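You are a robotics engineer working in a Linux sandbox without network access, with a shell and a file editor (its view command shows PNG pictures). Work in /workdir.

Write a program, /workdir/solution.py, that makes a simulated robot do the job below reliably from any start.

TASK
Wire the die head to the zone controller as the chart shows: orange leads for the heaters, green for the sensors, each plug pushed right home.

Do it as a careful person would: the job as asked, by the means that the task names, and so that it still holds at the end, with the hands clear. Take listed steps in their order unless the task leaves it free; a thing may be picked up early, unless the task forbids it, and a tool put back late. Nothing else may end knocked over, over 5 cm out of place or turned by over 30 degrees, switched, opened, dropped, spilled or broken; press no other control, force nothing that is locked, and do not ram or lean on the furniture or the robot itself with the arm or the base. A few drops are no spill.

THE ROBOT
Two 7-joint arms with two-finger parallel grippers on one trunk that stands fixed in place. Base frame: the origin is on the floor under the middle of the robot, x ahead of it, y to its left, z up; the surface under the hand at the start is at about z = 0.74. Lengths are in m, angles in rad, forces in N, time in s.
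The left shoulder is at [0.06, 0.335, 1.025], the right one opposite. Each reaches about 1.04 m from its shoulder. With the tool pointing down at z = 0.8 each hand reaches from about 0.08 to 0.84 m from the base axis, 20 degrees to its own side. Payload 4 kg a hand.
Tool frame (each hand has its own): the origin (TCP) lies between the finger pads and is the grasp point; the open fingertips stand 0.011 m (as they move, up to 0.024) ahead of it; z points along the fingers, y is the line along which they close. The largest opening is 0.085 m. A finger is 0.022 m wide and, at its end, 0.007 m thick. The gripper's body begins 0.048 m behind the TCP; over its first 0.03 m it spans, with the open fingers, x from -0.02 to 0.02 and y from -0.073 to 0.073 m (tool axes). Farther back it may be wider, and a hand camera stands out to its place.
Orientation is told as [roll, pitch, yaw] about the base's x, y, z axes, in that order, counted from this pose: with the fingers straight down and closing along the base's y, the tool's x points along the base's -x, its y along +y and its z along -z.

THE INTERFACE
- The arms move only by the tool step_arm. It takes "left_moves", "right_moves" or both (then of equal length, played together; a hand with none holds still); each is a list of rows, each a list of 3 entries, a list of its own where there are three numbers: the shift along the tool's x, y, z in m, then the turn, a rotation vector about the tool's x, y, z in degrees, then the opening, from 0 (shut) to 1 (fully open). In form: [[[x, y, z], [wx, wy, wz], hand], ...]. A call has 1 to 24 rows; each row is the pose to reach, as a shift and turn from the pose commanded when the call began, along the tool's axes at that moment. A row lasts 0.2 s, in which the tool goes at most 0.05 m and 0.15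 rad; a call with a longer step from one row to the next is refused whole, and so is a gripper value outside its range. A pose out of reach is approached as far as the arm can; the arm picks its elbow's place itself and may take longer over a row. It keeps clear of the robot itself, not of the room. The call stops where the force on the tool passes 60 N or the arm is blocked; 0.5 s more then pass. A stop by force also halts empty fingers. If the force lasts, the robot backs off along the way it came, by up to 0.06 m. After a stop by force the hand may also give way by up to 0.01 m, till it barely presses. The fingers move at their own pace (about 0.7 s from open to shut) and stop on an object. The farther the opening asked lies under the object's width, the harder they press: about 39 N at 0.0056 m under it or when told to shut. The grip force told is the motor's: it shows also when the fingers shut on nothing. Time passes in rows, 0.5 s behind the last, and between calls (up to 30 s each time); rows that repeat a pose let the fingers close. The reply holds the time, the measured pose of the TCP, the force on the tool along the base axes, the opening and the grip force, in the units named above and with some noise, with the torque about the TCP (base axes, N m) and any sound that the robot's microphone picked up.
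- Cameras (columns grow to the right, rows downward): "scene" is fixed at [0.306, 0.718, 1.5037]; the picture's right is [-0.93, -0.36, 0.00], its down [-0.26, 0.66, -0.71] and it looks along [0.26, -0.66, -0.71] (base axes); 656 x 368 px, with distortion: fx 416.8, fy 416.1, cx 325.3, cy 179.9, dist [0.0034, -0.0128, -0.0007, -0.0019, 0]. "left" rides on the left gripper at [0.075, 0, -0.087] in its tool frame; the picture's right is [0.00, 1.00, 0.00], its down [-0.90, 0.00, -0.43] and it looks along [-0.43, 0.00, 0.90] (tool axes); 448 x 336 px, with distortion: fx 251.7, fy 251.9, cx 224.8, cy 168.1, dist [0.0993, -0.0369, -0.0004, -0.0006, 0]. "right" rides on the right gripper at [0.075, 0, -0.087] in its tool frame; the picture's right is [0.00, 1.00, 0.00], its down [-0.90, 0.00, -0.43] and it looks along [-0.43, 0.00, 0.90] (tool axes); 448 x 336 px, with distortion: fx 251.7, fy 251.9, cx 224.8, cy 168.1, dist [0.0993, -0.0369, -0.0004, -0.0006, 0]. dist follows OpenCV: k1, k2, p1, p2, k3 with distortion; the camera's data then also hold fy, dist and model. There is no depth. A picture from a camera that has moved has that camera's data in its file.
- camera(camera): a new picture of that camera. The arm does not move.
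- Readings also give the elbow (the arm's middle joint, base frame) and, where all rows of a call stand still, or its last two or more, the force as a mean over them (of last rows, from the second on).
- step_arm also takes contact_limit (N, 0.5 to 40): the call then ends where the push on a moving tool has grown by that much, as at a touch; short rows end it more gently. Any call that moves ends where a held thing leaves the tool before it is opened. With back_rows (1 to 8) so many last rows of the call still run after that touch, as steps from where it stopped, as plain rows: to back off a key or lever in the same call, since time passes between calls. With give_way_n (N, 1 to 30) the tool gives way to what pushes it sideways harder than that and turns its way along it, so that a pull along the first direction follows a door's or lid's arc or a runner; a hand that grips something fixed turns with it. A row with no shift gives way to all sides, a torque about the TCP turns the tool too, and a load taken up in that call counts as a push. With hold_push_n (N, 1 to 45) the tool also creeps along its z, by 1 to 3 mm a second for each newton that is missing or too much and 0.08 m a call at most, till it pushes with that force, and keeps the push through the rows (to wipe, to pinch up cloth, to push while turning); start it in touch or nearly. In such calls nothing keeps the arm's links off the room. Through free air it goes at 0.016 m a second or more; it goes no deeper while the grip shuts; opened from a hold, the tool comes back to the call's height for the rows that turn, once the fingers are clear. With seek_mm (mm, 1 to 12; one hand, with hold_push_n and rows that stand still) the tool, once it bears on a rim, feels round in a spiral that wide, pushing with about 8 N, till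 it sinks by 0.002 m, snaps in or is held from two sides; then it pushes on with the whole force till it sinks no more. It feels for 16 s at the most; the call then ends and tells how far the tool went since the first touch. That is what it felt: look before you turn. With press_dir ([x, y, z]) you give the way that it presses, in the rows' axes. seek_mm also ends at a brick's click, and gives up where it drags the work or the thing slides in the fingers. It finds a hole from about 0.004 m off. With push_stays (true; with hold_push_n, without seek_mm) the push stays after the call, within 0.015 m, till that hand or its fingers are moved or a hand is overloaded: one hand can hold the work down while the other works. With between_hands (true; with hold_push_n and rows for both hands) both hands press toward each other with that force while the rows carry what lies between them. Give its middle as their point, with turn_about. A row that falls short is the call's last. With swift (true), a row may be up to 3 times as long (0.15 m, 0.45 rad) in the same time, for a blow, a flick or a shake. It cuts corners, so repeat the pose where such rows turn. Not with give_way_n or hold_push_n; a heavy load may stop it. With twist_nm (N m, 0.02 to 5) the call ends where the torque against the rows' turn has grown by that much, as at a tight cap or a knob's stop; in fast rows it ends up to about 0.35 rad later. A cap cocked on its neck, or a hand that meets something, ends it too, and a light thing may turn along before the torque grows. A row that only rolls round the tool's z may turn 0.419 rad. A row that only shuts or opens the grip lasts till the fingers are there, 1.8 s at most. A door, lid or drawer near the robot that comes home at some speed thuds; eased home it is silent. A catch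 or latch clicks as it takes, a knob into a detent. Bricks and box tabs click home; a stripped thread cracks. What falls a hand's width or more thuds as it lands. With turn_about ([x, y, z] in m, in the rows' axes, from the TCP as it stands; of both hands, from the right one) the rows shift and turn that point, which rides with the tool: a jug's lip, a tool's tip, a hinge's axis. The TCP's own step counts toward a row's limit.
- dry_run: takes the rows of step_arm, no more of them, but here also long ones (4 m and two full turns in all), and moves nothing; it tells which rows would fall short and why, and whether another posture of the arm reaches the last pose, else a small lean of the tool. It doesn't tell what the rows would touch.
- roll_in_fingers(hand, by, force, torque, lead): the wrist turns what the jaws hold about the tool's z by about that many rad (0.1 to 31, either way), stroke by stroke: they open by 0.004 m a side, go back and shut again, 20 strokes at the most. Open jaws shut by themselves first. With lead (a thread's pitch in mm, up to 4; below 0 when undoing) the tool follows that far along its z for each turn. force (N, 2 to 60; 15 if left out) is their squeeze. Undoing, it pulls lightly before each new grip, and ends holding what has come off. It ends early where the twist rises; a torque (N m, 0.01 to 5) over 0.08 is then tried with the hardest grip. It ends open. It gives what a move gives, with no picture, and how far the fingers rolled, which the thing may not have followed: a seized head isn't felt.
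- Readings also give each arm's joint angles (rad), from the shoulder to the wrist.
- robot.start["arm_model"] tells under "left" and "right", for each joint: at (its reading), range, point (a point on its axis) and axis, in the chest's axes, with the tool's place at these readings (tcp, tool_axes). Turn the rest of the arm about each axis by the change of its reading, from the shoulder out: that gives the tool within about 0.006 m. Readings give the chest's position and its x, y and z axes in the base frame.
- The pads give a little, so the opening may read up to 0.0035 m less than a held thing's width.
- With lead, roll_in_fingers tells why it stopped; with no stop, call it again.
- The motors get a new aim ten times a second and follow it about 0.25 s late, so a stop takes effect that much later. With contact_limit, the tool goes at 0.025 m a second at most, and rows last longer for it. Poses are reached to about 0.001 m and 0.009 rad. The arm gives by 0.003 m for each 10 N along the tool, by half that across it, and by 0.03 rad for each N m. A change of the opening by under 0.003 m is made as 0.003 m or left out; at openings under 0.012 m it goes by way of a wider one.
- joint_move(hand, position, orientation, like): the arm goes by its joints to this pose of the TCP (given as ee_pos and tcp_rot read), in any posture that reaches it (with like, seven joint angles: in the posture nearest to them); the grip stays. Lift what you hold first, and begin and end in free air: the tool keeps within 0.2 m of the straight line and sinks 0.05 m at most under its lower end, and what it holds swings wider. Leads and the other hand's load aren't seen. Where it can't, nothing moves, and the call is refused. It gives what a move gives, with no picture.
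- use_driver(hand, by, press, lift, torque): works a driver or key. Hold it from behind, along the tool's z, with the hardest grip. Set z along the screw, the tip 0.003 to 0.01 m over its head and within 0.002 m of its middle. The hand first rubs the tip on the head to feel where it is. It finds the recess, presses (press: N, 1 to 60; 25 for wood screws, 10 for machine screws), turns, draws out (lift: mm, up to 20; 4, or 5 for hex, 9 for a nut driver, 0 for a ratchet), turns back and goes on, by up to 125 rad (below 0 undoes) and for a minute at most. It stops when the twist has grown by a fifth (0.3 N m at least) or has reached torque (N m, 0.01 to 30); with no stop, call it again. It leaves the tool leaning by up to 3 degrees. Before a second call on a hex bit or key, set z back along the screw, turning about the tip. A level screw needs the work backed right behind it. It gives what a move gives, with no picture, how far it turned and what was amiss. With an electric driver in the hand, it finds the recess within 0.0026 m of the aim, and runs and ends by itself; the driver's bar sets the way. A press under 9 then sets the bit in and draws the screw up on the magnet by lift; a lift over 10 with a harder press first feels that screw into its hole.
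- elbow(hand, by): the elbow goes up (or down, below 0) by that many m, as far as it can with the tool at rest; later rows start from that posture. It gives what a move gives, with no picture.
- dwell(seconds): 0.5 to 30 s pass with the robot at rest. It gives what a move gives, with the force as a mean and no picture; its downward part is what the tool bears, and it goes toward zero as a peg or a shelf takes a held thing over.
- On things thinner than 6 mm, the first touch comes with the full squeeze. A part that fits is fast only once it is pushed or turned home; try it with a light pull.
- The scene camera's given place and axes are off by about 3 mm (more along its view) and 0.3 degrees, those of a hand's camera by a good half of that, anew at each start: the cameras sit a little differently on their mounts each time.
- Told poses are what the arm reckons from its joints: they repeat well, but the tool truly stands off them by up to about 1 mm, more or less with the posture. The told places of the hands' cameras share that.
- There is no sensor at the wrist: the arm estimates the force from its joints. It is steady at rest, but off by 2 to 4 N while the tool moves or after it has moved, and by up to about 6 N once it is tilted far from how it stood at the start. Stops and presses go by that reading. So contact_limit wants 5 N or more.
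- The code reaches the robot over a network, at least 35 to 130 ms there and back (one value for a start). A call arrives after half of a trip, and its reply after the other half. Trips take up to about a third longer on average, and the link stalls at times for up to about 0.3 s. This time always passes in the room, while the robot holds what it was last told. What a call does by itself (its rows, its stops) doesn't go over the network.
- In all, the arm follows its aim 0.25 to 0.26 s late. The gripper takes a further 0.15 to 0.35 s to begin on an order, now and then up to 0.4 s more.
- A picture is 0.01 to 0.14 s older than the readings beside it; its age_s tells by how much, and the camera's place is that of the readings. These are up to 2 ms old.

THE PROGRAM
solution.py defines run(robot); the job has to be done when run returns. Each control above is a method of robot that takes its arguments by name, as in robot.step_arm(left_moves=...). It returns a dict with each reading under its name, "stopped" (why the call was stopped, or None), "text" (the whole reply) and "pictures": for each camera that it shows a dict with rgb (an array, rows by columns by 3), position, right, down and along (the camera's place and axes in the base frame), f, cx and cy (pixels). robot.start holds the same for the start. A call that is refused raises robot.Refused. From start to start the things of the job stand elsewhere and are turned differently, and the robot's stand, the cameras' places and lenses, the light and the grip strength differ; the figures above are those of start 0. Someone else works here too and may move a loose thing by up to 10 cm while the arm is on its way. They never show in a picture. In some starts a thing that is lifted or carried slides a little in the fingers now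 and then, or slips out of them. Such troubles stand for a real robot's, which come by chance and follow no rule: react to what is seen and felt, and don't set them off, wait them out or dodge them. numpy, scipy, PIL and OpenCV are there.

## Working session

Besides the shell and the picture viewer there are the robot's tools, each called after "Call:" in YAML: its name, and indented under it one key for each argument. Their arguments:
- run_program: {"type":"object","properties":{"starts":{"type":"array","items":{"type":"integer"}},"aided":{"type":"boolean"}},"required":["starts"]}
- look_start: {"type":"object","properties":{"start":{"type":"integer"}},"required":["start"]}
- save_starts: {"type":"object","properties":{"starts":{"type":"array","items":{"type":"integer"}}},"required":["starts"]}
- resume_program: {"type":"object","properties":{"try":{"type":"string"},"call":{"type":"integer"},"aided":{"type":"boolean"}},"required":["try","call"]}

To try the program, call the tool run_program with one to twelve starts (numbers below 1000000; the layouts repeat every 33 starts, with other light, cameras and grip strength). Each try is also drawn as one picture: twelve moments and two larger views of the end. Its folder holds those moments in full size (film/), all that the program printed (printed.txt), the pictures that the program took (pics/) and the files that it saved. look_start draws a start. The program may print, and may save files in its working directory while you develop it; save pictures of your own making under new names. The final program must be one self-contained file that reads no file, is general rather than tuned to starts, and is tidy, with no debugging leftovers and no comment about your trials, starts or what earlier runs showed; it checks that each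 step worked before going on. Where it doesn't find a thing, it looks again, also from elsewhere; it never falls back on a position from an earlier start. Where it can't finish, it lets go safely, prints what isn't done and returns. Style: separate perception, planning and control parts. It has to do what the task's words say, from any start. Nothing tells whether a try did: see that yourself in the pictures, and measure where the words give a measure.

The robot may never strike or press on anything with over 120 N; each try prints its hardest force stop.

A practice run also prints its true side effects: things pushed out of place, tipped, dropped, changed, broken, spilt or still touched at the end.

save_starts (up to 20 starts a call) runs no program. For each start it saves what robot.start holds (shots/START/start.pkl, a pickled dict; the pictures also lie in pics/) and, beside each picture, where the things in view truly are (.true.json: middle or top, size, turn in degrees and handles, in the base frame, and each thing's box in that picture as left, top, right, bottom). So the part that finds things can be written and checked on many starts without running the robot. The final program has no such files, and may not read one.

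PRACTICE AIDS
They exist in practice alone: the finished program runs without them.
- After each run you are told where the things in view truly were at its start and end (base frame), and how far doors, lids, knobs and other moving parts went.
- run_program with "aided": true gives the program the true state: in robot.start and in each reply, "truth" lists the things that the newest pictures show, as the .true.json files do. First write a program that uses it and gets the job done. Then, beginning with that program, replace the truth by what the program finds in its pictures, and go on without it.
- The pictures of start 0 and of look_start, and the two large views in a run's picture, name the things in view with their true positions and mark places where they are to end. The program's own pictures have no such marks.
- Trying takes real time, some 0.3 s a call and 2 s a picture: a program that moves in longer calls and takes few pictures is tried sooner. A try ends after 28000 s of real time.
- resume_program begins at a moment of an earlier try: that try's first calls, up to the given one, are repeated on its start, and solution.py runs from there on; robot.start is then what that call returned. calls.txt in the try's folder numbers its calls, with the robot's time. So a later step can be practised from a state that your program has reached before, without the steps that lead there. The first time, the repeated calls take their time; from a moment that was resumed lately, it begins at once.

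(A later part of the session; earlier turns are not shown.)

```bash
cd /workdir; cat dev/src/80_job.py dev/src/30_plugs.py
```

```text
# ----------------------------------------------------------------------------------------------------------------------
# The job
# ----------------------------------------------------------------------------------------------------------------------

class Job:
    MOST_MOVES, MOST_IDLE_LOOKS, MOST_EXTRA_PUSHES = 60, 3, 4
    MOST_MOVES = 32  #DBG
    # Tool poses as (x, y, z, yaw, lean), angles in degrees: in the base frame for the first look, else in a panel's.
    FIRST_LOOKS = [(0.48, 0.18, 0.95, 0, 28), (0.4, 0.22, 1.05, 0, 20), (0.4, 0.35, 1.0, -15, 25),
                   (0.55, 0.2, 1.05, 0, 25)]
    PANEL_LOOKS = [(-0.12, 0.0, 0.11, 0, 42), (-0.09, 0.05, 0.07, -28, 20), (-0.09, -0.05, 0.07, 28, 20),
                   (-0.05, 0.0, 0.1, 0, 8)]
    LABEL_LOOKS = [(-0.14, 0.0, 0.12, 0, 45), (-0.11, 0.0, 0.09, 0, 45)]
    CHART_LOOKS = [(-0.04, 0.0, 0.35, 0, 52), (-0.01, 0.03, 0.33, 0, 55), (-0.08, -0.04, 0.32, 0, 58)]
    # Places of the left camera as (x, y, z, lean) from the middle of the panels. The last of the usual ones is also
    # where a hand waits.
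    USUAL_STATIONS = [(-0.27, 0.14, 0.33, 2), (-0.15, 0.27, 0.29, -12), (-0.27, 0.42, 0.33, 12)]
    EXTRA_STATIONS = [(-0.16, 0.48, 0.25, 12), (-0.17, 0.14, 0.22, 5), (-0.27, 0.3, 0.26, -20), USUAL_STATIONS[-1]]

    def __init__(self, robot):
        self.arms = Arms(robot)
        self.bench = None

    def run(self):
        self.get_bearings()
        idle_looks = 0
        for _ in range(self.MOST_MOVES):
            self.survey(thorough=idle_looks > 0)
            if all(socket.plug for socket in self.bench.sockets):
                if self.inspect():
                    return
            else:
                idle_looks = 0 if self.make_a_move() else idle_looks + 1
                if idle_looks == self.MOST_IDLE_LOOKS:
                    raise Trouble("none of the remaining plugs can be found and reached")
        raise Trouble("too many tries have failed")

    def look_from(self, stops):
        self.arms.asked_opening = dict.fromkeys(HANDS, FULL_OPENING)
        self.arms.move(stops)
        return [self.arms.look(hand) for hand in stops]

    def look_at(self, panels, x, y, z, yaw, lean):
        pose = Pose(np.array([x, y, z]), tool_axes(np.radians(yaw), np.radians(lean)))
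        return self.look_from({hand: [panel.pose.times(pose)] for hand, panel in zip(HANDS, panels)})

    def get_bearings(self):
        panels, label_views = self.locate_panels()
        self.bench = Bench(panels, self.consult_chart(panels, label_views))
        note("calib", [self.arms.mount_errors, [p.pose for p in panels]])  #DBG
        self.arms.move({hand: [Pose(np.array([0.38, SIDE[hand] * 0.42, 1.06]), TOOL_DOWN)] for hand in HANDS})

    def locate_panels(self):
        """The two panels, and a view of the labels on each. Also sets the hand cameras' mounting right."""
        for x, y, z, yaw, lean in self.FIRST_LOOKS:
            views = self.look_from({hand: [Pose(np.array([x, side * y, z]),
                                                tool_axes(side * np.radians(yaw), np.radians(lean)))]
                                    for hand, side in SIDE.items()})
            panels = find_panels(views)
            if panels:
                close_views = [view for place in self.PANEL_LOOKS for view in self.look_at(panels, *place)]
                mount_errors = calibrate(views + close_views, panels)
                if mount_errors:
                    self.arms.mount_errors = mount_errors
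                    return panels, close_views[:2]
        raise Trouble("the sockets of the controller and the die head were not found")

    def consult_chart(self, panels, label_views):
        for chart_place, label_place in zip(self.CHART_LOOKS, [None, *self.LABEL_LOOKS]):
            if label_place:
                label_views = self.look_at(panels, *label_place)
            self.arms.move({"right": [Pose(np.array([0.38, -0.42, 1.06]), TOOL_DOWN)]})
            chart = read_chart(*self.look_at(panels[:1], *chart_place), label_views, panels)
            if chart:
                return chart
        raise Trouble("the chart could not be read")

    def survey(self, thorough):
        """Brings the bench up to date, looking from more places where a plug is missed."""
        bench, views = self.bench, []
        for hand in HANDS:
            self.arms.take_work_posture(hand)
        for stations in (self.USUAL_STATIONS, self.EXTRA_STATIONS):
            new = [view for stops in survey_stations(bench, stations) for view in self.look_from(stops)]
            if not views:
                bench.check_sockets(new)
            for view in new:
                bench.hide_fixtures(view)
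            views += new
            if bench.track_plugs(views) and not thorough:
                break
        bench.track_cords(views)
        bench.pair_plugs()
        note("survey", [len(views), [[p.kind, p.pose, bench.sockets.index(p.socket) if p.socket else None, p.cord, p.is_seen, bench.plugs.index(p.partner) if p.partner else None] for p in bench.plugs], [bench.cords[k].astype(np.float32) for k in KINDS]])  #DBG
        if len(views) > 6: debug("EXTRA survey", len(bench.plugs), [bench.plugs.index(p) for p in bench.loose_plugs() if not p.is_seen])  #DBG

    def make_a_move(self):
        """Tries the best of the planned moves that the arm can reach. Tells whether there was one."""
        for move in plan_moves(self.bench)[:30]:
            grip = move.grip
            stops = [grip.tool.backed(0.09).shifted(0.06 * UP), grip.way_in()[2], grip.tool,
                     *route(self.bench, move), move.end]
            debug("== plug", self.bench.plugs.index(move.plug), move.plug.kind.name, self.bench.middle.to_local(move.plug.pose.position)[:2].round(3), round(np.degrees(move.plug.pose.yaw)), "->", self.bench.sockets.index(move.socket) if move.socket else self.bench.middle.to_local(move.end.position)[:2].round(3), move.hand, "lean", round(np.degrees(np.arccos(-move.grip.tool.axes[2, 2]))), "entry", (turned(-move.grip.tool.yaw - np.pi) @ move.grip.entry * 1000).round()[:2] + 0, "CORD" * move.grip.is_on_cord, "risk %.2f cost %.2f" % (move.grip.risk, move.cost))  #DBG
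            if self.arms.can_reach(move.hand, stops):
                note("move", [self.bench.plugs.index(move.plug), move.hand, move.grip.tool, move.grip.entry, move.end])  #DBG
                if not Handling(self.arms, self.bench, move.hand, move.plug).carry_out(move):
                    debug("FAILED")  #DBG
                    move.plug.failed_grips.append(grip)
                self.arms.move({move.hand: survey_stations(self.bench, self.USUAL_STATIONS)[0][move.hand]})
                return True
        return False

    def inspect(self):
        """Looks down on all plugs and pushes in those that may not be right home. Tells whether none was left."""
        bench = self.bench
        above = camera_at([-0.09, 0.0, 0.2], np.radians(15))
        views = self.look_from({hand: [panel.pose.times(above)] for hand, panel in zip(HANDS, bench.panels)})
        note("inspect", None)  #DBG
        self.wait()
        none_left = True
        for view, sockets in zip(views, (bench.sockets[:SOCKET_COUNT], bench.sockets[SOCKET_COUNT:])):
            for socket, way_out in zip(sockets, seated_ways_out(view, sockets)):
                was_pushed = socket.extra_pushes > 0
                socket.is_checked = was_pushed if way_out is None else way_out < (0.0018 if was_pushed else 0.0012)
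                if socket.extra_pushes == 0 and bench.sockets.index(socket) in TEST_PUSH: socket.is_checked = False  #DBG
                if not socket.is_checked and socket.extra_pushes < self.MOST_EXTRA_PUSHES:
                    none_left = False
                    hand, lean = easiest_push(socket)
                    Handling(self.arms, bench, hand, socket.plug).push_again(socket, max(way_out or 0.0, 0.0), lean)
                    self.wait()
        return none_left

    def wait(self):
        self.arms.move(survey_stations(self.bench, self.USUAL_STATIONS)[-1])

    def let_go_safely(self):
        """Lays down whatever a hand still holds, and clears the hands away."""
        for hand in HANDS if self.bench else ():
            handling = Handling(self.arms, self.bench, hand, None)
            if self.arms.asked_opening[hand] == 0.0:
                over = lifted(self.bench, handling.tool)
                handling.go(over, pace=0.025, contact_limit=Handling.MOST_TUG)
                handling.put_down(over.shifted(-0.085 * UP))
            elif handling.tool.position[2] < self.bench.table_z + 0.15:
                handling.withdraw()

    def undone(self):
        """What is left of the job, in words."""
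        if not self.bench:
            return ["no lead is plugged in"]
        return [f"the plug in {socket.name} is not known to be right home" if socket.plug else f"{socket.name} is empty"
                for socket in self.bench.sockets if not (socket.plug and socket.is_checked)]


def run(robot):
    robot = Spy(robot)  #DBG
    job = Job(robot)
    try:
        job.run()
    except (Trouble, robot.Refused) as trouble:
        print("Stopped:", trouble)
        job.let_go_safely()
    except Exception:  #DBG
        debug(traceback.format_exc()); print(traceback.format_exc()[-300:])  #DBG
    dump()  #DBG
    print("fails", sum(len(p.failed_grips) for p in job.bench.plugs), "shifts", sum(p.times_shifted for p in job.bench.plugs), "extra pushes", sum(s.extra_pushes for s in job.bench.sockets))  #DBG
    undone = job.undone()
    if len(undone) > 2: undone = [u for u in undone if "empty" in u]  #DBG
    print("Not done: " + "; ".join(undone) if undone else "All plugs are home.")
# ----------------------------------------------------------------------------------------------------------------------
# Perception: plugs
# ----------------------------------------------------------------------------------------------------------------------

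@dataclass(eq=False)
class Sighting:
    """A plug as seen in a view. `misfit` is near 0 where the picture shows just its outline."""
    kind: Kind
    pose: Pose
    misfit: float
    view: View

    def is_at(self, kind, place):
        return kind is self.kind and np.linalg.norm(place - self.pose.position) < 0.016


class PlugPatch:
    """The part of a view round one plug, for comparing with the plug's outline at trial poses."""

    def __init__(self, view, kind, place):
        self.view, self.kind = view, kind
        self.pixel_size = view.pose.to_local(place)[2] / view.focal[0]
        self.stride, pixels = self.pick_pixels(np.round(view.project(place)).astype(int), int(0.034 / self.pixel_size))
        pixels = pixels[np.all((pixels >= 0) & (pixels < view.grey.shape[::-1]), axis=1)]
        self.pixels = pixels[view.clear[pixels[:, 1], pixels[:, 0]] > 0.5]
        at = self.pixels[:, 1], self.pixels[:, 0]
        self.colour = colour_share(view.warmth[at], kind)
        self.uncovered = np.maximum(1.0 - 0.8 * view.tinged[kind.other][at], self.colour)
        self.brightness = np.percentile(np.r_[view.grey[at], 0], 70) + 1.0

    def pick_pixels(self, middle, reach):
        stride = max(1, reach // 22)
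        ticks = np.arange(-reach, reach + 1, stride)
        return stride, middle + np.stack(np.meshgrid(ticks, ticks), -1).reshape(-1, 2)

    def depth_in(self, corners):
        """How many pixels each pixel lies inside the outline of this convex body, and the outline's area."""
        outline = cv2.convexHull(self.view.project(corners).astype(np.float32))[:, 0]
        edges = np.roll(outline, -1, axis=0) - outline
        inward = edges[:, ::-1] * (-1, 1) / (np.linalg.norm(edges, axis=1, keepdims=True) + 1e-9)
        return (self.pixels @ inward.T - np.sum(outline * inward, axis=1)).min(axis=1), cv2.contourArea(outline)

    def weights(self, depth):
        """How much each pixel counts: not far outside the outline, and little where another colour lies over it."""
        return self.uncovered * np.clip(2.0 + depth * self.pixel_size / 0.003, 0.0, 1.0)

    def misses(self, pose):
        """Each pixel's difference from a plug's body at this pose."""
        depth, area = self.depth_in(pose.to_base(plug_body(self.kind)))
        on_body = np.clip(0.7 + depth / (1.0 + self.stride), 0.0, 1.0)
        return self.weights(depth) * (self.colour - on_body) * self.stride / np.sqrt(area + 1.0)

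    def share_in_view(self, pose):
        depth, area = self.depth_in(pose.to_base(plug_body(self.kind)))
        return np.clip(0.7 + depth / (1.0 + self.stride), 0.0, 1.0).sum() * self.stride ** 2 / (area + 1.0)

    def outline_misfit(self, pose):
        return float(np.sum(self.misses(pose) ** 2))

    def tail_misfit(self, pose):
        """From 0 to 1, how little the view shows of a black boot behind the plug and of a cord that leaves it."""
        view, kind = self.view, self.kind
        boot = pose.to_base(np.outer(kind.half_length + np.array([0.003, 0.005, 0.007]), [-1, 0, 0])) + 0.002 * UP
        cord = pose.to_base([-kind.tail_length, 0, 0]) - np.array(
            [np.outer(np.linspace(0.004, 0.022, 7), turned(bend) @ pose.axes[:, 0])
             for bend in np.linspace(-0.4, 0.4, 9)])
        pale = np.clip(2.5 * view.sample(view.grey, boot) / self.brightness - 1.0, 0.0, 1.0)
        bare = 1.0 - colour_share(view.sample(view.warmth, cord), kind)
        return (self.unless_hidden(boot, pale).mean() + self.unless_hidden(cord, bare).mean(axis=1).min()) / 2

    def unless_hidden(self, points, doubts):
        """The doubts, made middling where something covers the points."""
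        is_covered = colour_share(self.view.sample(self.view.warmth, points), self.kind.other) > 0.9
        return np.where(self.view.sees(points) & ~is_covered, doubts, 0.5)

    def pins_behind(self, pose):
        """From 0 to 1, how clearly two brass pins show to either side of where a sensor plug's boot should be."""
        if self.kind is not SENSOR:
            return 0.0
        lines = [[(-SENSOR.half_length - x, y, 0.0) for x in (0.004, 0.006, 0.008, 0.01)] for y in (*SENSOR.pins, 0.0)]
        *pins, between = np.clip(self.view.sample(self.view.warmth, pose.to_base(lines)), 0.0, 0.4).mean(axis=1)
        return np.clip((min(pins) - between - 0.02) / 0.1, 0.0, 1.0)

    def end_misfit(self, pose):
        return 0.4 * self.tail_misfit(pose) + 0.25 * self.pins_behind(pose)

    def misfit(self, pose):
        return self.outline_misfit(pose) + max(0.0, 0.9 - self.share_in_view(pose)) + self.end_misfit(pose)

    def sighting(self, pose):
        return Sighting(self.kind, pose, self.misfit(pose), self.view)


class HeldPatch(PlugPatch):
    """A strip along a plug between the fingers. The place of the black boot in its outline shows how it is pitched."""

    def pick_pixels(self, middle, reach):
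        half_width = int(0.0065 / self.pixel_size)
        ticks = np.arange(-half_width, half_width + 1), np.arange(-reach, reach + 1)
        return 1, middle + np.stack(np.meshgrid(*ticks), -1).reshape(-1, 2)

    def misses(self, pose):
        depths = [self.depth_in(pose.to_base(part))[0] for part in (plug_body(self.kind), *plug_tail(self.kind))]
        body, boot, cord = [np.clip(edge + depth / 2.5, 0.0, 1.0) for depth, edge in zip(depths, (0.8, 0.1, 0.8))]
        backdrop = self.colour * (self.pixels[:, 1] < self.pixels[:, 1].mean())
        coloured = np.maximum(np.maximum(body, backdrop) * (1.0 - boot), cord)
        return self.weights(np.max(depths, axis=0)) * (self.colour - coloured) * self.pixel_size / 0.018


def nudged(pose, change):
    """The pose after a shift along its x, y and z, a turn about the vertical, a pitch and a roll."""
    return Pose(pose.position + turned(pose.yaw) @ change[:3],
                turned(change[3] + pose.yaw, change[4]) @ turned(-pose.yaw) @ pose.axes @ turned(roll=change[5]))


def fit_plug(patches, guess, stiffness=0.01, x=0.0, y=0.0, z=0.0, yaw=0.0, pitch=0.0, roll=0.0):
    """The pose that fits the patches best. It differs from the guess in the given ways, by about the given amounts."""
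    spreads = np.diag([x, y, z, yaw, pitch, roll])
    spreads = spreads[spreads.any(axis=1)]

    def misses(changes):
        pose = nudged(guess, changes @ spreads)
        return np.concatenate([patch.misses(pose) for patch in patches] + [stiffness * changes])

    def slopes(changes):
        return np.transpose([(misses(changes + step) - misses(changes - step)) / 0.1
                             for step in 0.05 * np.eye(len(spreads))])

    fit = least_squares(misses, np.zeros(len(spreads)), slopes, xtol=1e-2, ftol=1e-2, max_nfev=12)
    return nudged(guess, fit.x @ spreads)


def lying_pose(kind, place, yaw, table_z, on_edge=False):
    height = kind.half_width if on_edge else kind.half_height
    return Pose(np.r_[place[:2], table_z + height], turned(yaw, roll=np.pi / 2 * on_edge))


def is_on_edge(pose):
    return abs(pose.axes[2, 1]) > abs(pose.axes[2, 2])


def fit_on_level(patches, guess):
    return fit_plug(patches, guess, x=0.004, y=0.004, yaw=0.25)


def fit_lying_plug(view, kind, place, table_z):
    """The best fitting plug that lies on the table near this place, whichever way it points."""
    patch = PlugPatch(view, kind, place)
    guesses = [lying_pose(kind, place, yaw, table_z, on_edge)
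               for on_edge in ([False] if kind.is_round else [False, True]) for yaw in np.radians(range(0, 360, 15))]
    guesses.sort(key=lambda guess: patch.outline_misfit(guess) + patch.end_misfit(guess) + 0.15 * is_on_edge(guess))
    return min((patch.sighting(fit_on_level([patch], guess)) for guess in guesses[:4]),
               key=lambda sighting: sighting.misfit + 0.15 * is_on_edge(sighting.pose))


def sight_closely(view, kind, expected, table_z):
    """A plug in a close view: near its expected pose, unless it clearly lies another way round."""
    patch = PlugPatch(view, kind, expected.position)
    near = patch.sighting(fit_on_level([patch], expected))
    anyhow = fit_lying_plug(view, kind, expected.position, table_z)
    return anyhow if anyhow.misfit < min(near.misfit - 0.15, 0.35) and anyhow.pose.angle(near.pose) > 0.5 else near


def colour_blobs(view, kind, height):
    """Places at this height where the view shows a patch of a lead's colour that is thicker than a cord."""
    mask = (colour_share(view.warmth, kind) * view.clear > 0.5).astype(np.uint8)
    thickness = cv2.GaussianBlur(cv2.distanceTransform(mask, cv2.DIST_L2, 5), (0, 0), 1.5)
    rows, columns = np.nonzero((thickness > 1.5) & (thickness == ndimage.maximum_filter(thickness, 5)))
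    if not len(rows):
        return []
    rays = view.rays(np.c_[columns, rows].astype(float))
    depths = (height - view.pose.position[2]) / np.minimum(rays[:, 2], -1e-3)
    radii = thickness[rows, columns] * depths / view.focal[0]
    places = []
    for index in np.argsort(-radii):
        place = view.pose.position + depths[index] * rays[index]
        if (0.0045 < radii[index] < 0.02 and depths[index] < 0.8
                and all(np.linalg.norm(place - other) > 0.014 for other in places)):
            places.append(place)
    return places


def cross_check(sighting, views, table_z):
    """The sighting as all views tell it: they show if the plug stands on edge or is raised off the table by cords."""
    kind, flat = sighting.kind, sighting.pose
    views = [view for view in views
             if view.sees(flat.position) and np.linalg.norm(view.pose.position - flat.position) < 0.5]
    if len(views) < 2:
        return sighting

    def patches(pose):
        return [PlugPatch(view, kind, pose.position) for view in views]

    def misfit(pose):
        return np.mean([patch.outline_misfit(pose) + 0.3 * max(0.0, 0.9 - patch.share_in_view(pose))
                        for patch in patches(pose)])

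    flat = fit_on_level(patches(flat), flat)
    if misfit(flat) > 0.12 and not kind.is_round:
        tipped = lying_pose(kind, flat.position, flat.yaw, table_z, not is_on_edge(flat))
        flat = min(flat, fit_on_level(patches(tipped), tipped), key=lambda pose: misfit(pose) + 0.03 * is_on_edge(pose))
    if misfit(flat) > 0.15:
        ray = sighting.view.pose.position - sighting.pose.position
        raised = min((sighting.pose.shifted(rise * ray / ray[2]) for rise in np.arange(0.0, 0.06, 0.004)), key=misfit)
        raised = fit_plug(patches(raised), raised, 0.03, 0.004, 0.004, 0.004, 0.25, 0.25, 0.3 * (not kind.is_round))
        sighting.extra = (misfit(flat), misfit(raised), raised, len(views))  #DBG
        is_off_table = raised.position[2] > flat.position[2] + 0.009
        if is_off_table and misfit(raised) < 0.8 * misfit(flat) - 0.01:
            flat = raised
    best = min((patch.sighting(flat) for patch in patches(flat)), key=lambda seen: seen.misfit)
    best.misfit = (best.misfit + misfit(flat)) / 2
    best.extra = getattr(sighting, "extra", None); best.first = sighting  #DBG
    return best


def distinct(rated):
    """The best rated of each group of (rating, sighting) that show the same plug."""
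    found = []
    for _, sighting in sorted(rated, key=lambda entry: entry[0]):
        if not any(other.is_at(sighting.kind, sighting.pose.position) for other in found):
            found.append(sighting)
    return found


def find_loose_plugs(views, table_z, expected, is_wanted):
    """The plugs that lie on the table, or on cords, in these views.

    The expected plugs get the benefit of the doubt where a cord hides them in part.
    """
    rated = []
    for plug, view in itertools.product(expected, views):
        if view.sees(plug.pose.position):
            guess = lying_pose(plug.kind, plug.pose.position, plug.pose.yaw, table_z, is_on_edge(plug.pose))
            patch = PlugPatch(view, plug.kind, guess.position)
            sighting = patch.sighting(fit_on_level([patch], guess))
            rated.append((sighting.misfit - 0.08, sighting))
    blobs = [(view, kind, place) for view in views for kind in KINDS
             for place in colour_blobs(view, kind, table_z + kind.half_height) if is_wanted(kind, place)]
    for view, kind, place in sorted(blobs, key=lambda blob: np.linalg.norm(blob[2] - blob[0].pose.position)):
        if not any(seen.misfit < 0.12 and seen.is_at(kind, place) for _, seen in rated):
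            sighting = fit_lying_plug(view, kind, place, table_z)
            rated.append((sighting.misfit + 0.15 * is_on_edge(sighting.pose), sighting))
    likely = distinct((rating + 0.16 * seen.view.pose.distance(seen.pose), seen) for rating, seen in rated
                      if rating < 0.5)
    checked = [cross_check(sighting, views, table_z) for sighting in likely]
    return distinct((sighting.misfit, sighting) for sighting in checked if sighting.misfit < 0.45)


def fit_held_plug(view, kind, held):
    """A plug's pose in the tool's frame, near the expected one; None where the view does not show it well."""
    expected = view.tool.times(held)
    patch = HeldPatch(view, kind, expected.position)
    poses = [fit_plug([patch], nudged(expected, (0, 0, 0, 0, pitch, 0)), 0.02, x=0.005, y=0.001, pitch=0.2)
             for pitch in (0.0, -0.35, 0.35)]
    pose = min(poses, key=lambda pose: patch.outline_misfit(pose) + 0.06 * pose.angle(expected)
               + 3 * pose.distance(expected))
    debug("held", (expected.to_local(pose.position) * 1000).round(1), "pitch", np.degrees(pose.pitch - expected.pitch).round(1), round(patch.outline_misfit(pose), 2), versus(kind, pose))  #DBG
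    if patch.outline_misfit(pose) > 0.12:
        return None
    if pose.angle(expected) < 0.11:
        pose = fit_plug([patch], expected, 0.02, x=0.005, y=0.001)
    return Pose(view.tool.to_local(pose.position) * (1, 0, 1), view.tool.axes.T @ pose.axes)
```

```bash
cd /workdir; cat dev/lib.py; cat /tmp/e.sh /tmp/d.sh /tmp/t3.py /tmp/z.py; ls runs
```

```text
import sys; sys.path.insert(0,'/workdir/dev')
import build
open('/tmp/soldbg.py','w').write(build.source())
sys.path.insert(0,'/tmp')
from soldbg import *
from sheet import sheet
import pickle
def tool_of(st,c): return Pose(np.array(st[c+'_ee_pos']),Rotation.from_euler('xyz',st[c+'_tcp_rot']).as_matrix()@TOOL_DOWN)
def mkview(pic,c,st,m=np.zeros(6)): return View(pic,c,tool_of(st,c),st[c+'_width'],m)
def load5(s):
    L=pickle.load(open(f'/workdir/runs/005_start{s}/log.pkl','rb'))
    return [mkview(r['pictures'][c],c,r['state']) for c,r in L],L
def tplugs(truth):
    out=[]
    for t in truth:
        if t['name'].endswith('plug'):
            k=HEATER if 'orange' in t['name'] else SENSOR
            out.append((k,np.array(t['centre']),np.radians(t['yaw']+90),t))
    return out
def draw_plug(im,v,g,z,off=(0,0)):
    for part,col in zip([plug_body(g.kind),np.array([[-0.0138,0,0],[-0.0243,0,0]])],[(255,255,0),(0,255,255),(255,0,255)]):
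        h=cv2.convexHull((((v.project(g.pose.to_base(part))-off+0.5)*z-0.5)*8).astype(np.int32))
        cv2.polylines(im,[h],True,col,1,cv2.LINE_AA,3)
def crop_plug(v,g,z=None,size=220,chan=None):
    c=v.project(g.pose.position); r=int(0.04/g.pixel_size); z=size/(2*r)
    off=np.round(c).astype(int)-r
    src=v.rgb if chan is None else np.dstack([chan*255]*3)
    src=cv2.copyMakeBorder(src.astype(np.float32),400,400,400,400,cv2.BORDER_CONSTANT)
    im=np.clip(cv2.resize(src[off[1]+400:off[1]+400+2*r,off[0]+400:off[0]+400+2*r],(size,size),interpolation=cv2.INTER_LINEAR),0,255).astype(np.uint8)
    draw_plug(im,v,g,z,off)
    cv2.putText(im,'%.2f %.0f'%(g.misfit,np.degrees(wrapped(g.pose.yaw))),(3,14),0,0.5,(255,60,60),1)
    return im
from PIL import Image
def unplain(x):
    if isinstance(x,tuple) and x and isinstance(x[0],str) and x[0]=='pose': return Pose(x[1],x[2])
    if isinstance(x,str) and x in('heater','sensor'): return HEATER if x=='heater' else SENSOR
    if isinstance(x,(list,tuple)): return [unplain(y) for y in x]
    if isinstance(x,dict): return {k:unplain(y) for k,y in x.items()}
    return x
class Run:
    def __init__(s,name):
        s.dir='/workdir/runs/'+name; d=pickle.load(open(s.dir+'/log.pkl','rb'))
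        s.log=d['log']; s.notes=[(n,t,unplain(pickle.loads(b))) for n,t,b in d['notes']]
        s.state={}; st=None; s.reply={}
        for n,name,kw,e in s.log:
            if 'left_ee_pos' in e: st=e
            s.state[n]=st; s.reply[n]=e
        c=s.tagged('calib'); s.mounts=c[0][1][0] if c else dict.fromkeys(HANDS,np.zeros(6))
        s.panels=[Panel(p) for p in c[0][1][1]] if c else None
        s.cams=[n for n,name,kw,e in s.log if name=='camera']
    def tagged(s,tag): return [(n,d) for n,t,d in s.notes if t==tag]
    def rgb(s,n):
        import glob
        fs=sorted((f for f in glob.glob(s.dir+'/pics/*.png') if not f.split('/')[-1].startswith('000_')),key=lambda f:int(f.split('/')[-1].split('_')[0]))
        assert len(fs)==len(s.cams)
        return np.array(Image.open(fs[s.cams.index(n)]).convert('RGB'))
    def view(s,n):
        (c,p),=s.reply[n]['pictures'].items()
        return mkview(dict(p,rgb=s.rgb(n)),c,s.state[n],s.mounts[c])
    def truth(s,n): return s.reply[n]['truth']
def mosaic(views,mid,step=0.0015,z=0.745,x0=-0.38,x1=0.1,yw=0.56):
    g=plane_grid(np.r_[mid[:2],z],-heading(np.pi/2),-heading(0),np.arange(-yw,yw,step),np.arange(-x1,-x0,step))
    best=np.full(g.shape[:2],9.);out=np.zeros(g.shape,np.uint8)
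    for v in views:
        d=np.linalg.norm(g-v.pose.position,axis=-1)+9*(~v.sees(g))
        im=np.dstack([v.sample(v.rgb[...,k],g) for k in range(3)])
        out[d<best]=im[d<best]; best=np.minimum(best,d)
    return out
def bench_at(R,n):
    n,d=min(R.tagged('survey'),key=lambda s:abs(s[0]-n))
    b=Bench(R.panels,[(0,1),(1,0),(2,2)])
    for kind,pose,sock,cord,seen,partner in d[1]:
        p=Plug(kind,pose,cord=cord,is_seen=seen); b.plugs.append(p)
        if sock is not None: p.socket=b.sockets[sock]; p.socket.plug=p
    for p,e in zip(b.plugs,d[1]): p.partner=b.plugs[e[5]] if e[5] is not None else None
    b.cords=dict(zip(KINDS,d[2])); return b
def show_move(b,m):
    p=m.plug; g=m.grip
    return '%d%s%+.2f>%s%s%d%s%s(%.1f/%.1f)'%(b.plugs.index(p),p.kind.name[0],b.across(p.pose),b.sockets.index(m.socket) if m.socket else 'CORD'*g.is_on_cord+str(b.middle.to_local(m.end.position)[:2].round(2)),m.hand[0],round(np.degrees(np.arccos(-g.tool.axes[2,2]))),'R'*int(abs(wrapped(g.tool.yaw+np.pi-p.pose.yaw))>2),(lambda e:'e%d,%d'%tuple(e) if e.any() else '')((turned(-g.tool.yaw-np.pi)@g.entry*1000).round()[:2]),g.risk,m.cost)
#!/bin/bash
# only the unusual
/tmp/d.sh $1 | grep -v " held\|shut 0.0[12][0-9]*$\| aim 0.[01]\|pushed.* 1$\|touch \[ [0-9]\.\| in \[.* 1$" | sed -e 's/heater/H/;s/sensor/S/;s/== plug //;s/ lean / /;s/entry \[0. 0.\] //;s/risk 0.00 //'
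#!/bin/bash
# condensed log
grep -v "  push \|  eased\|posture\|pair\|chart\|calib\|changed by as much\|refused" /workdir/runs/$1/dbg.txt | sed -e 's/; the commanded pose is now the measured one//' -e 's/stopped in row [0-9]* ([a-z]* hand): //' -e 's/it sank and bears again, or is held from two sides/sank/' -e 's/np.float[0-9]*//g' -e 's/truth-est//' -e 's/ \+/ /g' -e 's/^\[[0-9]* \(#[0-9]*\)\]/\1/' -e 's/\(\.[0-9][0-9]\)[0-9][0-9]\([] ]\)/\1\2/g' | grep -v "down\|sank\|snap$" | cut -c1-170
import sys; sys.path.insert(0,'/workdir/dev')
from lib import *
import soldbg; soldbg.DBG['file']='off'
for a in sys.argv[1:]:
    if '_' in a: R=Run(a); continue
    b=bench_at(R,int(a)); M=plan_moves(b); print(R.dir[-11:],a,' '.join(show_move(b,m) for m in M[:2]))
# z.py RUN n:x,y,z[:r] ... crops round a base-frame place (or socket index) in the camera call nearest to n
import sys; sys.path.insert(0,'/workdir/dev')
from lib import *
R=None; ims=[]
for a in sys.argv[1:]:
    if ':' not in a: R=Run(a); continue
    p=a.split(':'); n=min(R.cams,key=lambda c:abs(c-int(p[0]))); v=R.view(n)
    if p[1]=='all':
        im=cv2.resize(R.rgb(n),(480,360),interpolation=cv2.INTER_CUBIC)
    else:
        if ',' in p[1]:
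            q=list(map(float,p[1].split(','))); mid=R.panels[0].pose.toward(R.panels[1].pose,.5)
            place=mid.to_base([q[0],q[1],-0.042]) if len(q)==2 else np.array(q)
        else: k=int(p[1]); place=R.panels[k//6].socket(k%6).position-(0.015,0,0)
        rad=float(p[2]) if len(p)>2 else 0.05
        c=v.project(place); r=rad/(v.pose.to_local(place)[2]/v.focal[0])
        z=180/r; M=np.array([[z,0,240-z*c[0]],[0,z,180-z*c[1]]])
        im=cv2.warpAffine(R.rgb(n),M,(480,360),flags=cv2.INTER_CUBIC)
    im=np.ascontiguousarray(im); cv2.putText(im,'%s %d %s'%(R.dir[-7:],n,v.hand),(3,14),0,.5,(255,255,0)); ims.append(im)
while len(ims)%3 and len(ims)>3: ims.append(np.zeros_like(ims[0]))
k=min(3,len(ims)) if len(ims)!=4 else 2
Image.fromarray(np.vstack([np.hstack(ims[i:i+k]) for i in range(0,len(ims),k)])).save('/workdir/v/a.png')
002_start0
003_start0
004_start0
005_start0
005_start1
005_start10
005_start13
005_start14
005_start18
005_start4
005_start6
006_start0
007_start0
007_start1
007_start10
007_start13
008_start13
008_start14
008_start18
008_start19
008_start2
008_start3
008_start4
008_start5
008_start6
008_start7
008_start8
008_start9
009_start14
009_start19
009_start2
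009_start4
010_start13
010_start2
010_start4
011_start13
011_start2
011_start4
011_start6
011_start7
012_start14
012_start18
012_start19
012_start3
012_start5
012_start7
012_start8
012_start9
```

```bash
cd /workdir; for s in 3 5 8; do echo "=== $s"; /tmp/e.sh 012_start$s | cut -c1-130; done
```

```text
=== 3
#30 7 S [-0.072 0.241] -5 -> 1 left 12 cost 0.48
#64 8 S [-0.081 0.156] -6 -> 9 right 12 entry [-15. 0.] risk 0.07 cost -1.44
#84 touch [10.6 0.4 -1.3] [-2. 1. -3.]
#89 pushed [4. 0.3 0. ] [-19. 0. 1.] 0
#93 WIGGLE 21.0 [ 0.1 0. -0.2] [-19. -0. 2.]
#95 pushed [ 0.4 0.1 -0.2] [-22. -1. 3.] 0
#97 in [ 6.2 -1. -1.3] 0
#101 THUMB S socket 2 of the die head 6.2 [ 0. 0.4 -0.4] 0.0109
#106 WIGGLE 21.0 [ 3.3 -0.5 -0.9] [-20. -1. 1.]
#123 3 H [-0.05 0.115] 0 -> 0 left 12 cost 0.46
#157 5 H [-0.048 0.028] 3 -> 8 right 12 cost -1.53
#192 11 S [-0.046 -0.019] -4 -> 3 left 12 cost 0.50
#227 10 S [-0.053 -0.105] -4 -> 7 left 33 entry [-15. 0.] risk 1.33 cost 0.05
#236 shut 0.0035
#238 FAILED
#248 moved 10 [-0.05 -0.10] [-0.03 -0.08] -12 0.09 
#248 2 H [-0.016 0.351] 10 -> 2 left 22 cost 0.72
#269 pushed [ 2. -0.2 -1.1] [-19. 2. 1.] 0
#275 WIGGLE 21.0 [1.8 0.2 0.3] [-19. 1. 1.]
#292 0 H [-0.03 0.437] 24 -> 6 left 12 cost -1.44
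#328 1 H [-0.141 -0.235] -6 -> 10 right 12 cost 0.80
#364 4 H [-0.131 -0.147] 2 -> 4 left 12 cost -1.47
#400 6 S [-0.038 -0.335] 34 -> 5 right 12 cost 0.53
#436 moved 9 [ 0.01 -0.407 ] [-0.01 -0.34] -59 0.03 
#436 9 S [-0.016 -0.346] -59 -> [-0.073 -0.364] right 22 cost 0.05
#459 9 S [-0.073 -0.36 ] -69 -> 11 right 12 cost -1.44
#475 touch [10. -0. -0.] [-1. 0. 1.]
#494 10 S [-0.032 -0.087] -11 -> [-0.304 -0.078] left 22 entry [ 0. -45.] CORD risk 1.17 cost 1.97
#502 shut 0.0028
#505 TUG [ 2.5 -0.2 -0.4]
#506 TUG [3.3 0.6 0.7]
#507 TUG [ 4.3 -0.8 -0.2]
#510 FAILED
#520 moved 10 [-0.032 -0.08] [-0.05 -0.11] -23 0.075 
#520 10 S [-0.058 -0.118] -23 -> 7 right 12 risk 2.00 cost 1.49
#533 TUG [ 0.5 -3. -6.5]
#537 FAILED
#547 10 S [-0.058 -0.117] -22 -> [-0.304 -0.085] left 22 entry [ 0. -45.] CORD risk 0.33 cost 1.49
#555 shut 0.0028
#558 TUG [ 2.8 -3.4 2.8]
#559 TUG [ 3.5 -3.7 1.8]
#560 TUG [ 4.9 -3.5 1.6]
#563 FAILED
#573 moved 10 [-0.058 -0.11] [-0.12 -0.11] -13 0.08 
#573 10 S [-0.121 -0.113] -13 -> 7 right 12 risk 2.00 cost 1.39
#614 inspect H socket 2 of the die head 2.5 0.05 0.75 [-3.5 -1.3 -0.7] yaw -0 tilt 89
#618 THUMB H socket 2 of the die head 2.1 [-0.5 -0.1 -0.1] 0.0109
#623 pushed [ 3.9 0.6 -1.8] [-19. 1. 3.] 0
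#640 inspect H socket 2 of the die head 1.6 0.05 0.74 [-1.5 -1.3 -1.7] yaw -0 tilt 93
=== 5
#30 9 S [-0.154 -0.093] -13 -> 7 left 22 cost 0.73
#46 touch [12.6 0.1 -0.4] [-1. 1. 1.]
#47 SEEK 5 [7.2 0.2 0.1] 0
#67 8 S [-0.135 -0.009] -13 -> 3 left 12 cost -1.49
#101 10 S [-0.081 0.249] 5 -> 1 left 12 cost 0.45
#116 touch [12.7 0. -0.4] [-1. 3. -0.]
#117 SEEK 5 [ 6.4 -0.7 -0.3] 0
#136 11 S [-0.076 0.163] 4 -> 9 right 12 entry [ 0. 25.] risk 0.23 cost -1.30
#156 touch [11.2 0.4 -0.3] [-0. 0. -1.]
#157 SEEK 5 [ 4. 0.5 -1.6] 0
#161 pushed [ 0.2 0.1 -0.1] [-20. -2. 4.] 0
#166 WIGGLE 21.0 [ 0. -0.1 -0.3] [-22. -2. 5.]
#183 4 H [-0.065 0.032] -7 -> 8 right 12 cost 0.47
#217 0 H [-0.055 0.12 ] 5 -> [-0.294 0.089] left 3 entry [ 0. -25.] CORD risk 0.23 cost 0.15
#225 shut 0.0032
#228 TUG [ 3.9 1.6 -0.1]
#229 TUG [5.1 0.7 0.3]
#230 TUG [6.3 2.4 0.8]
#233 FAILED
#243 moved 0 [-0.05 0.12] [-0.09 0.11] 7 0.14 
#243 0 H [-0.096 0.115] 7 -> 0 left 12 entry [ 0. -45.] risk 0.61 cost -0.12
#283 1 H [-0.045 0.36 ] 28 -> 2 left 12 cost 0.50
#317 2 H [-0.086 0.435] 34 -> 6 left 12 cost -1.24
#353 3 H [-0.171 -0.225] -4 -> 10 right 12 cost 0.92
#389 5 H [-0.15 -0.143] -12 -> 4 left 12 cost -1.41
#424 moved 6 [-0.13 -0.30] [-0.13 -0.27] -81 0.03 
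#424 6 S [-0.136 -0.279] -81 -> 5 right 12 cost 0.71
#439 touch [10.1 -0.2 -0.2] [-3. -1. 0.]
#459 moved 7 [-0.16 -0.37] [-0.17 -0.361 ] -87 0.039 
#459 7 S [-0.17 -0.361] -87 -> 11 right 12 cost -1.21
#497 inspect S socket 1 of the controller 3.0 0.02 0.787 [-1.7 -2.5 -1.4] yaw 5 tilt 90
#501 THUMB S socket 1 of the controller 2.2 [0.5 0. 1.1] 0.0108
#506 pushed [ 3.8 2.1 -0.7] [-20. 3. 4.] 0
#523 inspect S socket 1 of the controller 1.9 0.083 0.75 [-0.7 -0.5 -1.4] yaw 0 tilt 91
#523 inspect H socket 1 of the die head 1.5 0.06 0.74 [-0.5 0.4 -2.4] yaw 0 tilt 92
=== 8
#30 2 H [-0.065 0.041] -7 -> 8 right 12 cost 0.45
#62 3 H [-0.07 0.126] 32 -> 0 left 12 cost -1.50
#96 moved 11 [-0.16 -0.00] [-0.15 0.00] 6 0.067 
#96 10 S [-0.162 -0.092] -1 -> 7 left 12 cost 0.63
#112 touch [10.3 0.5 -0.2] [-1. 2. 0.]
#133 11 S [-0.154 0.002] 6 -> 3 left 22 entry [-15. 0.] risk 0.42 cost -1.03
#171 4 H [-0.123 -0.236] -14 -> 10 right 12 cost 0.98
#205 5 H [-0.099 -0.151] -12 -> 4 left 12 entry [-45. 0.] risk 0.22 cost -1.18
#244 6 S [-0.09 -0.321] -18 -> 11 right 12 cost 0.83
#281 7 S [-0.117 -0.403] -18 -> 5 right 12 cost -1.18
#296 touch [4.3 1. 0.3] [ 2. 0. -1.]
#316 8 S [-0.069 0.258] 10 -> [-0.204 0.242] right 3 entry [-15. 0.] CORD risk 0.07 cost 1.74
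#324 shut 0.0032
#340 8 S [-0.139 0.246] 5 -> 1 right 12 cost 0.52
#362 pushed [ 3.6 -0.1 0. ] [-19. -2. 1.] 0
#369 WIGGLE 21.0 [0.4 0. 0. ] [-19. -2. 1.]
#372 pushed [ 1.1 -0.1 0. ] [-21. -2. 1.] 0
#374 in [ 1.3 1.4 -0.8] 0
#378 THUMB S socket 1 of the controller 5.0 [-0.4 -0.2 -0.8] 0.0108
#385 WIGGLE 21.0 [ 6.3 1.9 -0.5] [-20. -4. 3.]
#403 9 S [-0.066 0.171] 5 -> [-0.265 0.17 ] right 3 entry [-15. 0.] CORD risk 0.07 cost -0.22
#411 shut 0.0029
#427 moved 9 [-0.17 0.17] [-0.16 0.15] -10 0.06 
#427 9 S [-0.169 0.153] -10 -> 9 right 12 cost -1.52
#462 1 H [0.038 0.363] 8 -> [-0.119 0.34 ] left 3 CORD cost 2.05
#469 shut 0.0016
#484 1 H [-0.031 0.347] 9 -> 2 left 12 cost 0.55
#520 0 H [0.026 0.448] 21 -> 6 left 12 cost -1.44
#561 inspect H socket 1 of the die head -0.6 0.19 0.68 [ 0.2 1.4 -1.5] yaw -1 tilt 90
```

```bash
cd /workdir; cat /tmp/mos.py; cat /tmp/t1.py; for s in 7 19; do echo "=== $s"; /tmp/e.sh 012_start$s | cut -c1-130 | head -50; done
```

```text
import sys; sys.path.insert(0,'/workdir/dev')
from lib import *
R=Run(sys.argv[1]); mid=R.panels[0].pose.toward(R.panels[1].pose,.5).position
S=R.tagged('survey'); want=list(map(int,sys.argv[2].split(','))) if len(sys.argv)>2 else [n for n,d in S]
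step=float(sys.argv[3]) if len(sys.argv)>3 else 0.0018
ims=[]; yw=0.54; x1=0.1
def px(p): p=np.atleast_2d(p); return np.c_[(yw-(p[:,1]-mid[1]))/step,(x1-(p[:,0]-mid[0]))/step]
for w in want:
    n,d=min(S,key=lambda s:abs(s[0]-w))
    cams=[c for c in R.cams if c<=n][-d[0]:]
    im=mosaic([R.view(c) for c in cams[:6]],mid,step,x0=-0.35,x1=x1,yw=yw)
    ov=np.full_like(im,40)
    for k,pts in enumerate(d[2]):
        o=np.argsort(pts[:,2]); q=px(pts[o]).astype(int); ok=(q[:,0]>=0)&(q[:,0]<im.shape[1]-1)&(q[:,1]>=0)&(q[:,1]<im.shape[0]-1)
        col=cv2.applyColorMap((np.clip((pts[o,2]-0.74)/0.08,0,1)*225+30).astype(np.uint8)[:,None],cv2.COLORMAP_TURBO)[:,0,::-1] if len(pts) else np.zeros((0,3))
        for dx in(0,1):
            for dy in (0,1): ov[q[ok,1]+dy,q[ok,0]+dx]=col[ok]
    for i,(kind,pose,sock,cord,seen,partner) in enumerate(d[1]):
        h=cv2.convexHull(px(pose.to_base(np.r_[plug_body(kind),[[0.026,0,0]]])).astype(np.int32))
        cv2.polylines(ov,[h],True,(255,0,0) if not seen and sock is None else (255,150,0) if kind is HEATER else (0,255,0),1)
        cv2.putText(ov,str(i),tuple(px(pose.position)[0].astype(int)+(6,-6)),0,.4,(255,255,255))
        if sock is None and cord is not None: cv2.polylines(ov,[px(cord).astype(np.int32)],False,(255,255,255),1)
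    cv2.putText(im,str(n),(3,14),0,.5,(255,255,0)); ims.append(np.hstack([im,ov]))
Image.fromarray(np.vstack(ims)).save('/workdir/v/a.png')
import sys; sys.path.insert(0,'/workdir/dev')
from lib import *
import time,soldbg
soldbg.DBG['file']='off'
for s in map(int,sys.argv[1:]):
    r=Run('008_start%d'%s)
    b=Bench(r.panels,[(0,1),(1,0),(2,2)])
    V=[r.view(n) for n in r.cams[-6:]]
    for v in V: b.hide_fixtures(v)
    t=time.time(); ok=b.track_plugs(V); t1=time.time(); b.track_cords(V); t2=time.time(); b.pair_plugs()
    out=[];T=0
    for k in range(16):
        t3=time.time(); M=plan_moves(b); T=max(T,time.time()-t3)
        if not M: break
        m=M[0]; p=m.plug
        out.append('%s%+.2f>%s%s%d(%.1f)'%(p.kind.name[0],b.across(p.pose),b.sockets.index(m.socket) if m.socket else 'CORD'*m.grip.is_on_cord+str(b.middle.to_local(m.end.position)[:2].round(2)),m.hand[0],round(np.degrees(np.arccos(-m.grip.tool.axes[2,2]))),m.cost))
        if m.socket:
            m.socket.plug,p.socket,p.pose=p,m.socket,m.socket.plug_pose()
            pts=b.cords[p.kind]; b.cords[p.kind]=pts[cKDTree(p.cord).query(pts)[0]>0.012]
        else:
            old=p.pose; p.pose=carried(m.end,Pose(np.zeros(3),np.eye(3)),Pose(np.zeros(3),np.eye(3))).times(m.grip.tool.inverse()).times(p.pose); p.pose=lying_pose(p.kind,p.pose.position,p.pose.yaw,b.table_z); p.times_shifted+=1
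            pts=b.cords[p.kind]; b.cords[p.kind]=pts[cKDTree(p.cord).query(pts)[0]>0.012]; p.cord=p.pose.to_base(old.to_local(p.cord))
    print(s,ok,len(b.plugs),'t %.1f %.1f %.1f'%(t1-t,t2-t1,T),' '.join(out))
=== 7
#30 2 H [-0.129 0.115] -8 -> 4 right 12 cost 0.65
#32 FAILED
#42 3 H [-0.114 0.029] -6 -> 10 right 12 cost 0.65
#75 moved 2 [-0.129 0.11] [-0.10 0.12] 38 0.052 
#75 2 H [-0.105 0.123] 38 -> [-0.224 0.018] left 3 CORD cost 0.53
#82 shut 0.0032
#97 moved 7 [-0.10 0.24] [-0.14 0.20] 47 0.04 
#97 moved 9 [-0.10 0.15] [-0.15 0.10] 57 0.04 
#97 11 S [-0.104 -0.124] 7 -> 7 right 12 cost 1.71
#132 10 S [-0.113 -0.038] 1 -> 3 left 12 cost -1.55
#166 7 S [-0.141 0.203] 47 -> 1 left 12 cost 0.72
#200 2 H [-0.154 0.074] 43 -> [-0.315 -0.16 ] left 3 CORD cost 1.56
#207 shut 0.0032
#222 moved 2 [-0.22 -0.05] [-0.21 -0.07] 11 0.07 
#222 moved 9 [-0.15 0.10] [-0.20 -0.03] 54 0.11 
#222 5 H [-0.132 -0.192] 9 -> 6 left 12 cost 0.52
#256 4 H [-0.116 -0.283] -58 -> 2 left 12 entry [20. 0.] risk 0.10 cost -1.27
#295 moved 2 [-0.21 -0.08] [-0.20 -0.05] -52 0.115 
#295 moved 9 [-0.20 -0.039 ] [-0.17 -0.04] -17 0.09 
#295 6 S [-0.061 -0.335] 0 -> 11 right 12 cost 0.49
#330 8 S [-0.061 -0.421] 0 -> 5 right 12 cost -1.42
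#367 9 S [-0.17 -0.045] -16 -> 9 right 12 risk 2.85 cost 1.33
#380 TUG [-0.6 3.5 -0.9]
#388 FAILED
#398 moved 2 [-0.20 -0.05] [-0.25 -0.05] -110 0.052 
#398 2 H [-0.258 -0.055] -110 -> 4 left 12 entry [ 0. -45.] risk 0.32 cost -0.73
#436 moved 9 [-0.16 -0.04] [-0.11 0.04] -159 0.09 
#436 9 S [-0.117 0.044] -159 -> [-0.215 0.03 ] left 12 risk 2.00 cost 1.88
#439 aim 0.22 4.9 151 [-4.2 3.4 8.4] yaw -25 tilt 72
#439 FAILED
#449 0 H [0.008 0.382] 21 -> [-0.118 0.333] left 3 CORD cost 1.96
#456 shut 0.0032
#471 0 H [-0.058 0.356] 23 -> 0 left 12 cost 0.50
#507 1 H [-0.023 0.462] 20 -> 8 left 12 cost -1.45
#542 9 S [-0.115 0.044] -156 -> [-0.215 0.03 ] left 12 risk 2.00 cost 3.08
#545 FAILED
#555 9 S [-0.116 0.044] -158 -> [-0.215 0.03 ] left 12 risk 2.00 cost 4.28
#558 aim 0.27 3.5 160 [-4.5 4.6 7.4] yaw -14 tilt 73
#558 FAILED
#568 9 S [-0.115 0.044] -157 -> [-0.215 0.03 ] left 12 risk 2.00 cost 5.48
#571 aim 0.27 3.2 164 [-4.7 4.9 7.4] yaw -12 tilt 73
#571 FAILED
#581 9 S [-0.115 0.044] -156 -> [-0.215 0.03 ] left 12 risk 2.00 cost 6.68
#584 aim 0.42 2.1 1 [ 5.2 -6.3 7.4] yaw -177 tilt 73
#594 TUG [ 2.8 3.5 -4.8]
#598 FAILED
#608 9 S [-0.114 0.037] -164 -> [-0.215 0.03 ] left 12 risk 2.00 cost 7.87
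#611 FAILED
#621 moved 9 [-0.11 0.04] [-0.11 0.03] 18 0.27 
#621 9 S [-0.113 0.037] 18 -> 9 right 33 risk 2.00 cost 2.58
=== 19
#31 11 S [-0.144 0.075] -7 -> 3 left 12 cost 0.50
#34 aim 0.25 0.5 1 [-0.4 -0.8 -0.5] yaw 0 tilt 90
#47 touch [10. 0. -1.2] [-2. 1. -2.]
#55 pushed [ 7.2 -0.2 0. ] [-20. 1. 1.] 0
#61 WIGGLE 21.0 [ 0.3 -0.2 -0.1] [-19. 2. 2.]
#63 pushed [ 0.9 -0.1 -0.2] [-22. 2. 2.] 0
#65 in [ 2.5 -0.2 -1.2] 0
#69 THUMB S socket 2 of the controller 5.0 [ 0.1 -0.1 0.2] 0.0109
#75 WIGGLE 21.0 [ 3.9 -0.3 -0.3] [-20. 1. 3.]
#78 WIGGLE 27.0 [ 4.6 -0.1 -0.3] [-25. 3. 2.]
#81 pushed [4.9 0. 0. ] [-33. 3. 3.] 0
#94 moved 4 [-0.04 0.06] [-0.01 0.14] 65 0.19 
#94 moved 6 [-0.15 -0.01] [-0.14 0.00] -27 0.05 
#94 6 S [-0.141 0. ] -27 -> 7 right 12 risk 1.08 cost -0.43
#112 touch [10.2 0.3 -0.5] [-1. -0. -2.]
#132 1 H [-0.101 -0.186] 28 -> 4 right 12 cost 0.68
#168 0 H [-0.06 -0.268] -54 -> 10 right 12 cost -1.47
#202 7 S [-0.081 0.262] 4 -> 1 left 12 cost 0.51
#236 10 S [-0.075 0.176] 4 -> 9 right 12 entry [-60. 0.] risk 0.30 cost -1.21
#260 pushed [1.2 0. 0.2] [-20. -2. 3.] 0
#265 WIGGLE 21.0 [ 0.1 0.1 -0.1] [-19. -1. 2.]
#267 pushed [0.9 0. 0.2] [-21. -2. 3.] 0
#269 in [ 7.1 -0.2 -1.1] 0
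#273 THUMB S socket 2 of the die head 7.1 [0.6 0.7 0.3] 0.0109
#278 WIGGLE 21.0 [ 3.4 -0.7 -0.4] [-21. -1. 2.]
#296 5 H [-0.046 -0.031] -13 -> 8 right 12 cost 0.58
#330 3 H [-0.035 0.379] -27 -> 2 left 12 cost 0.50
#365 2 H [0.01 0.457] 26 -> 6 left 12 cost -1.42
#401 8 S [-0.127 -0.332] 1 -> 11 right 12 cost 0.74
#416 touch [7.5 0.1 0. ] [ 2. 1. -1.]
#436 9 S [-0.11 -0.419] -6 -> 5 right 12 cost -1.35
#452 touch [10.7 0.3 -0.1] [-2. 0. -0.]
#493 EXTRA survey 12 []
#514 EXTRA survey 12 []
```

```bash
cd /workdir; python3 /tmp/mos.py 012_start19 31,94,132,493 0.0015
```

```text
(no output)
```

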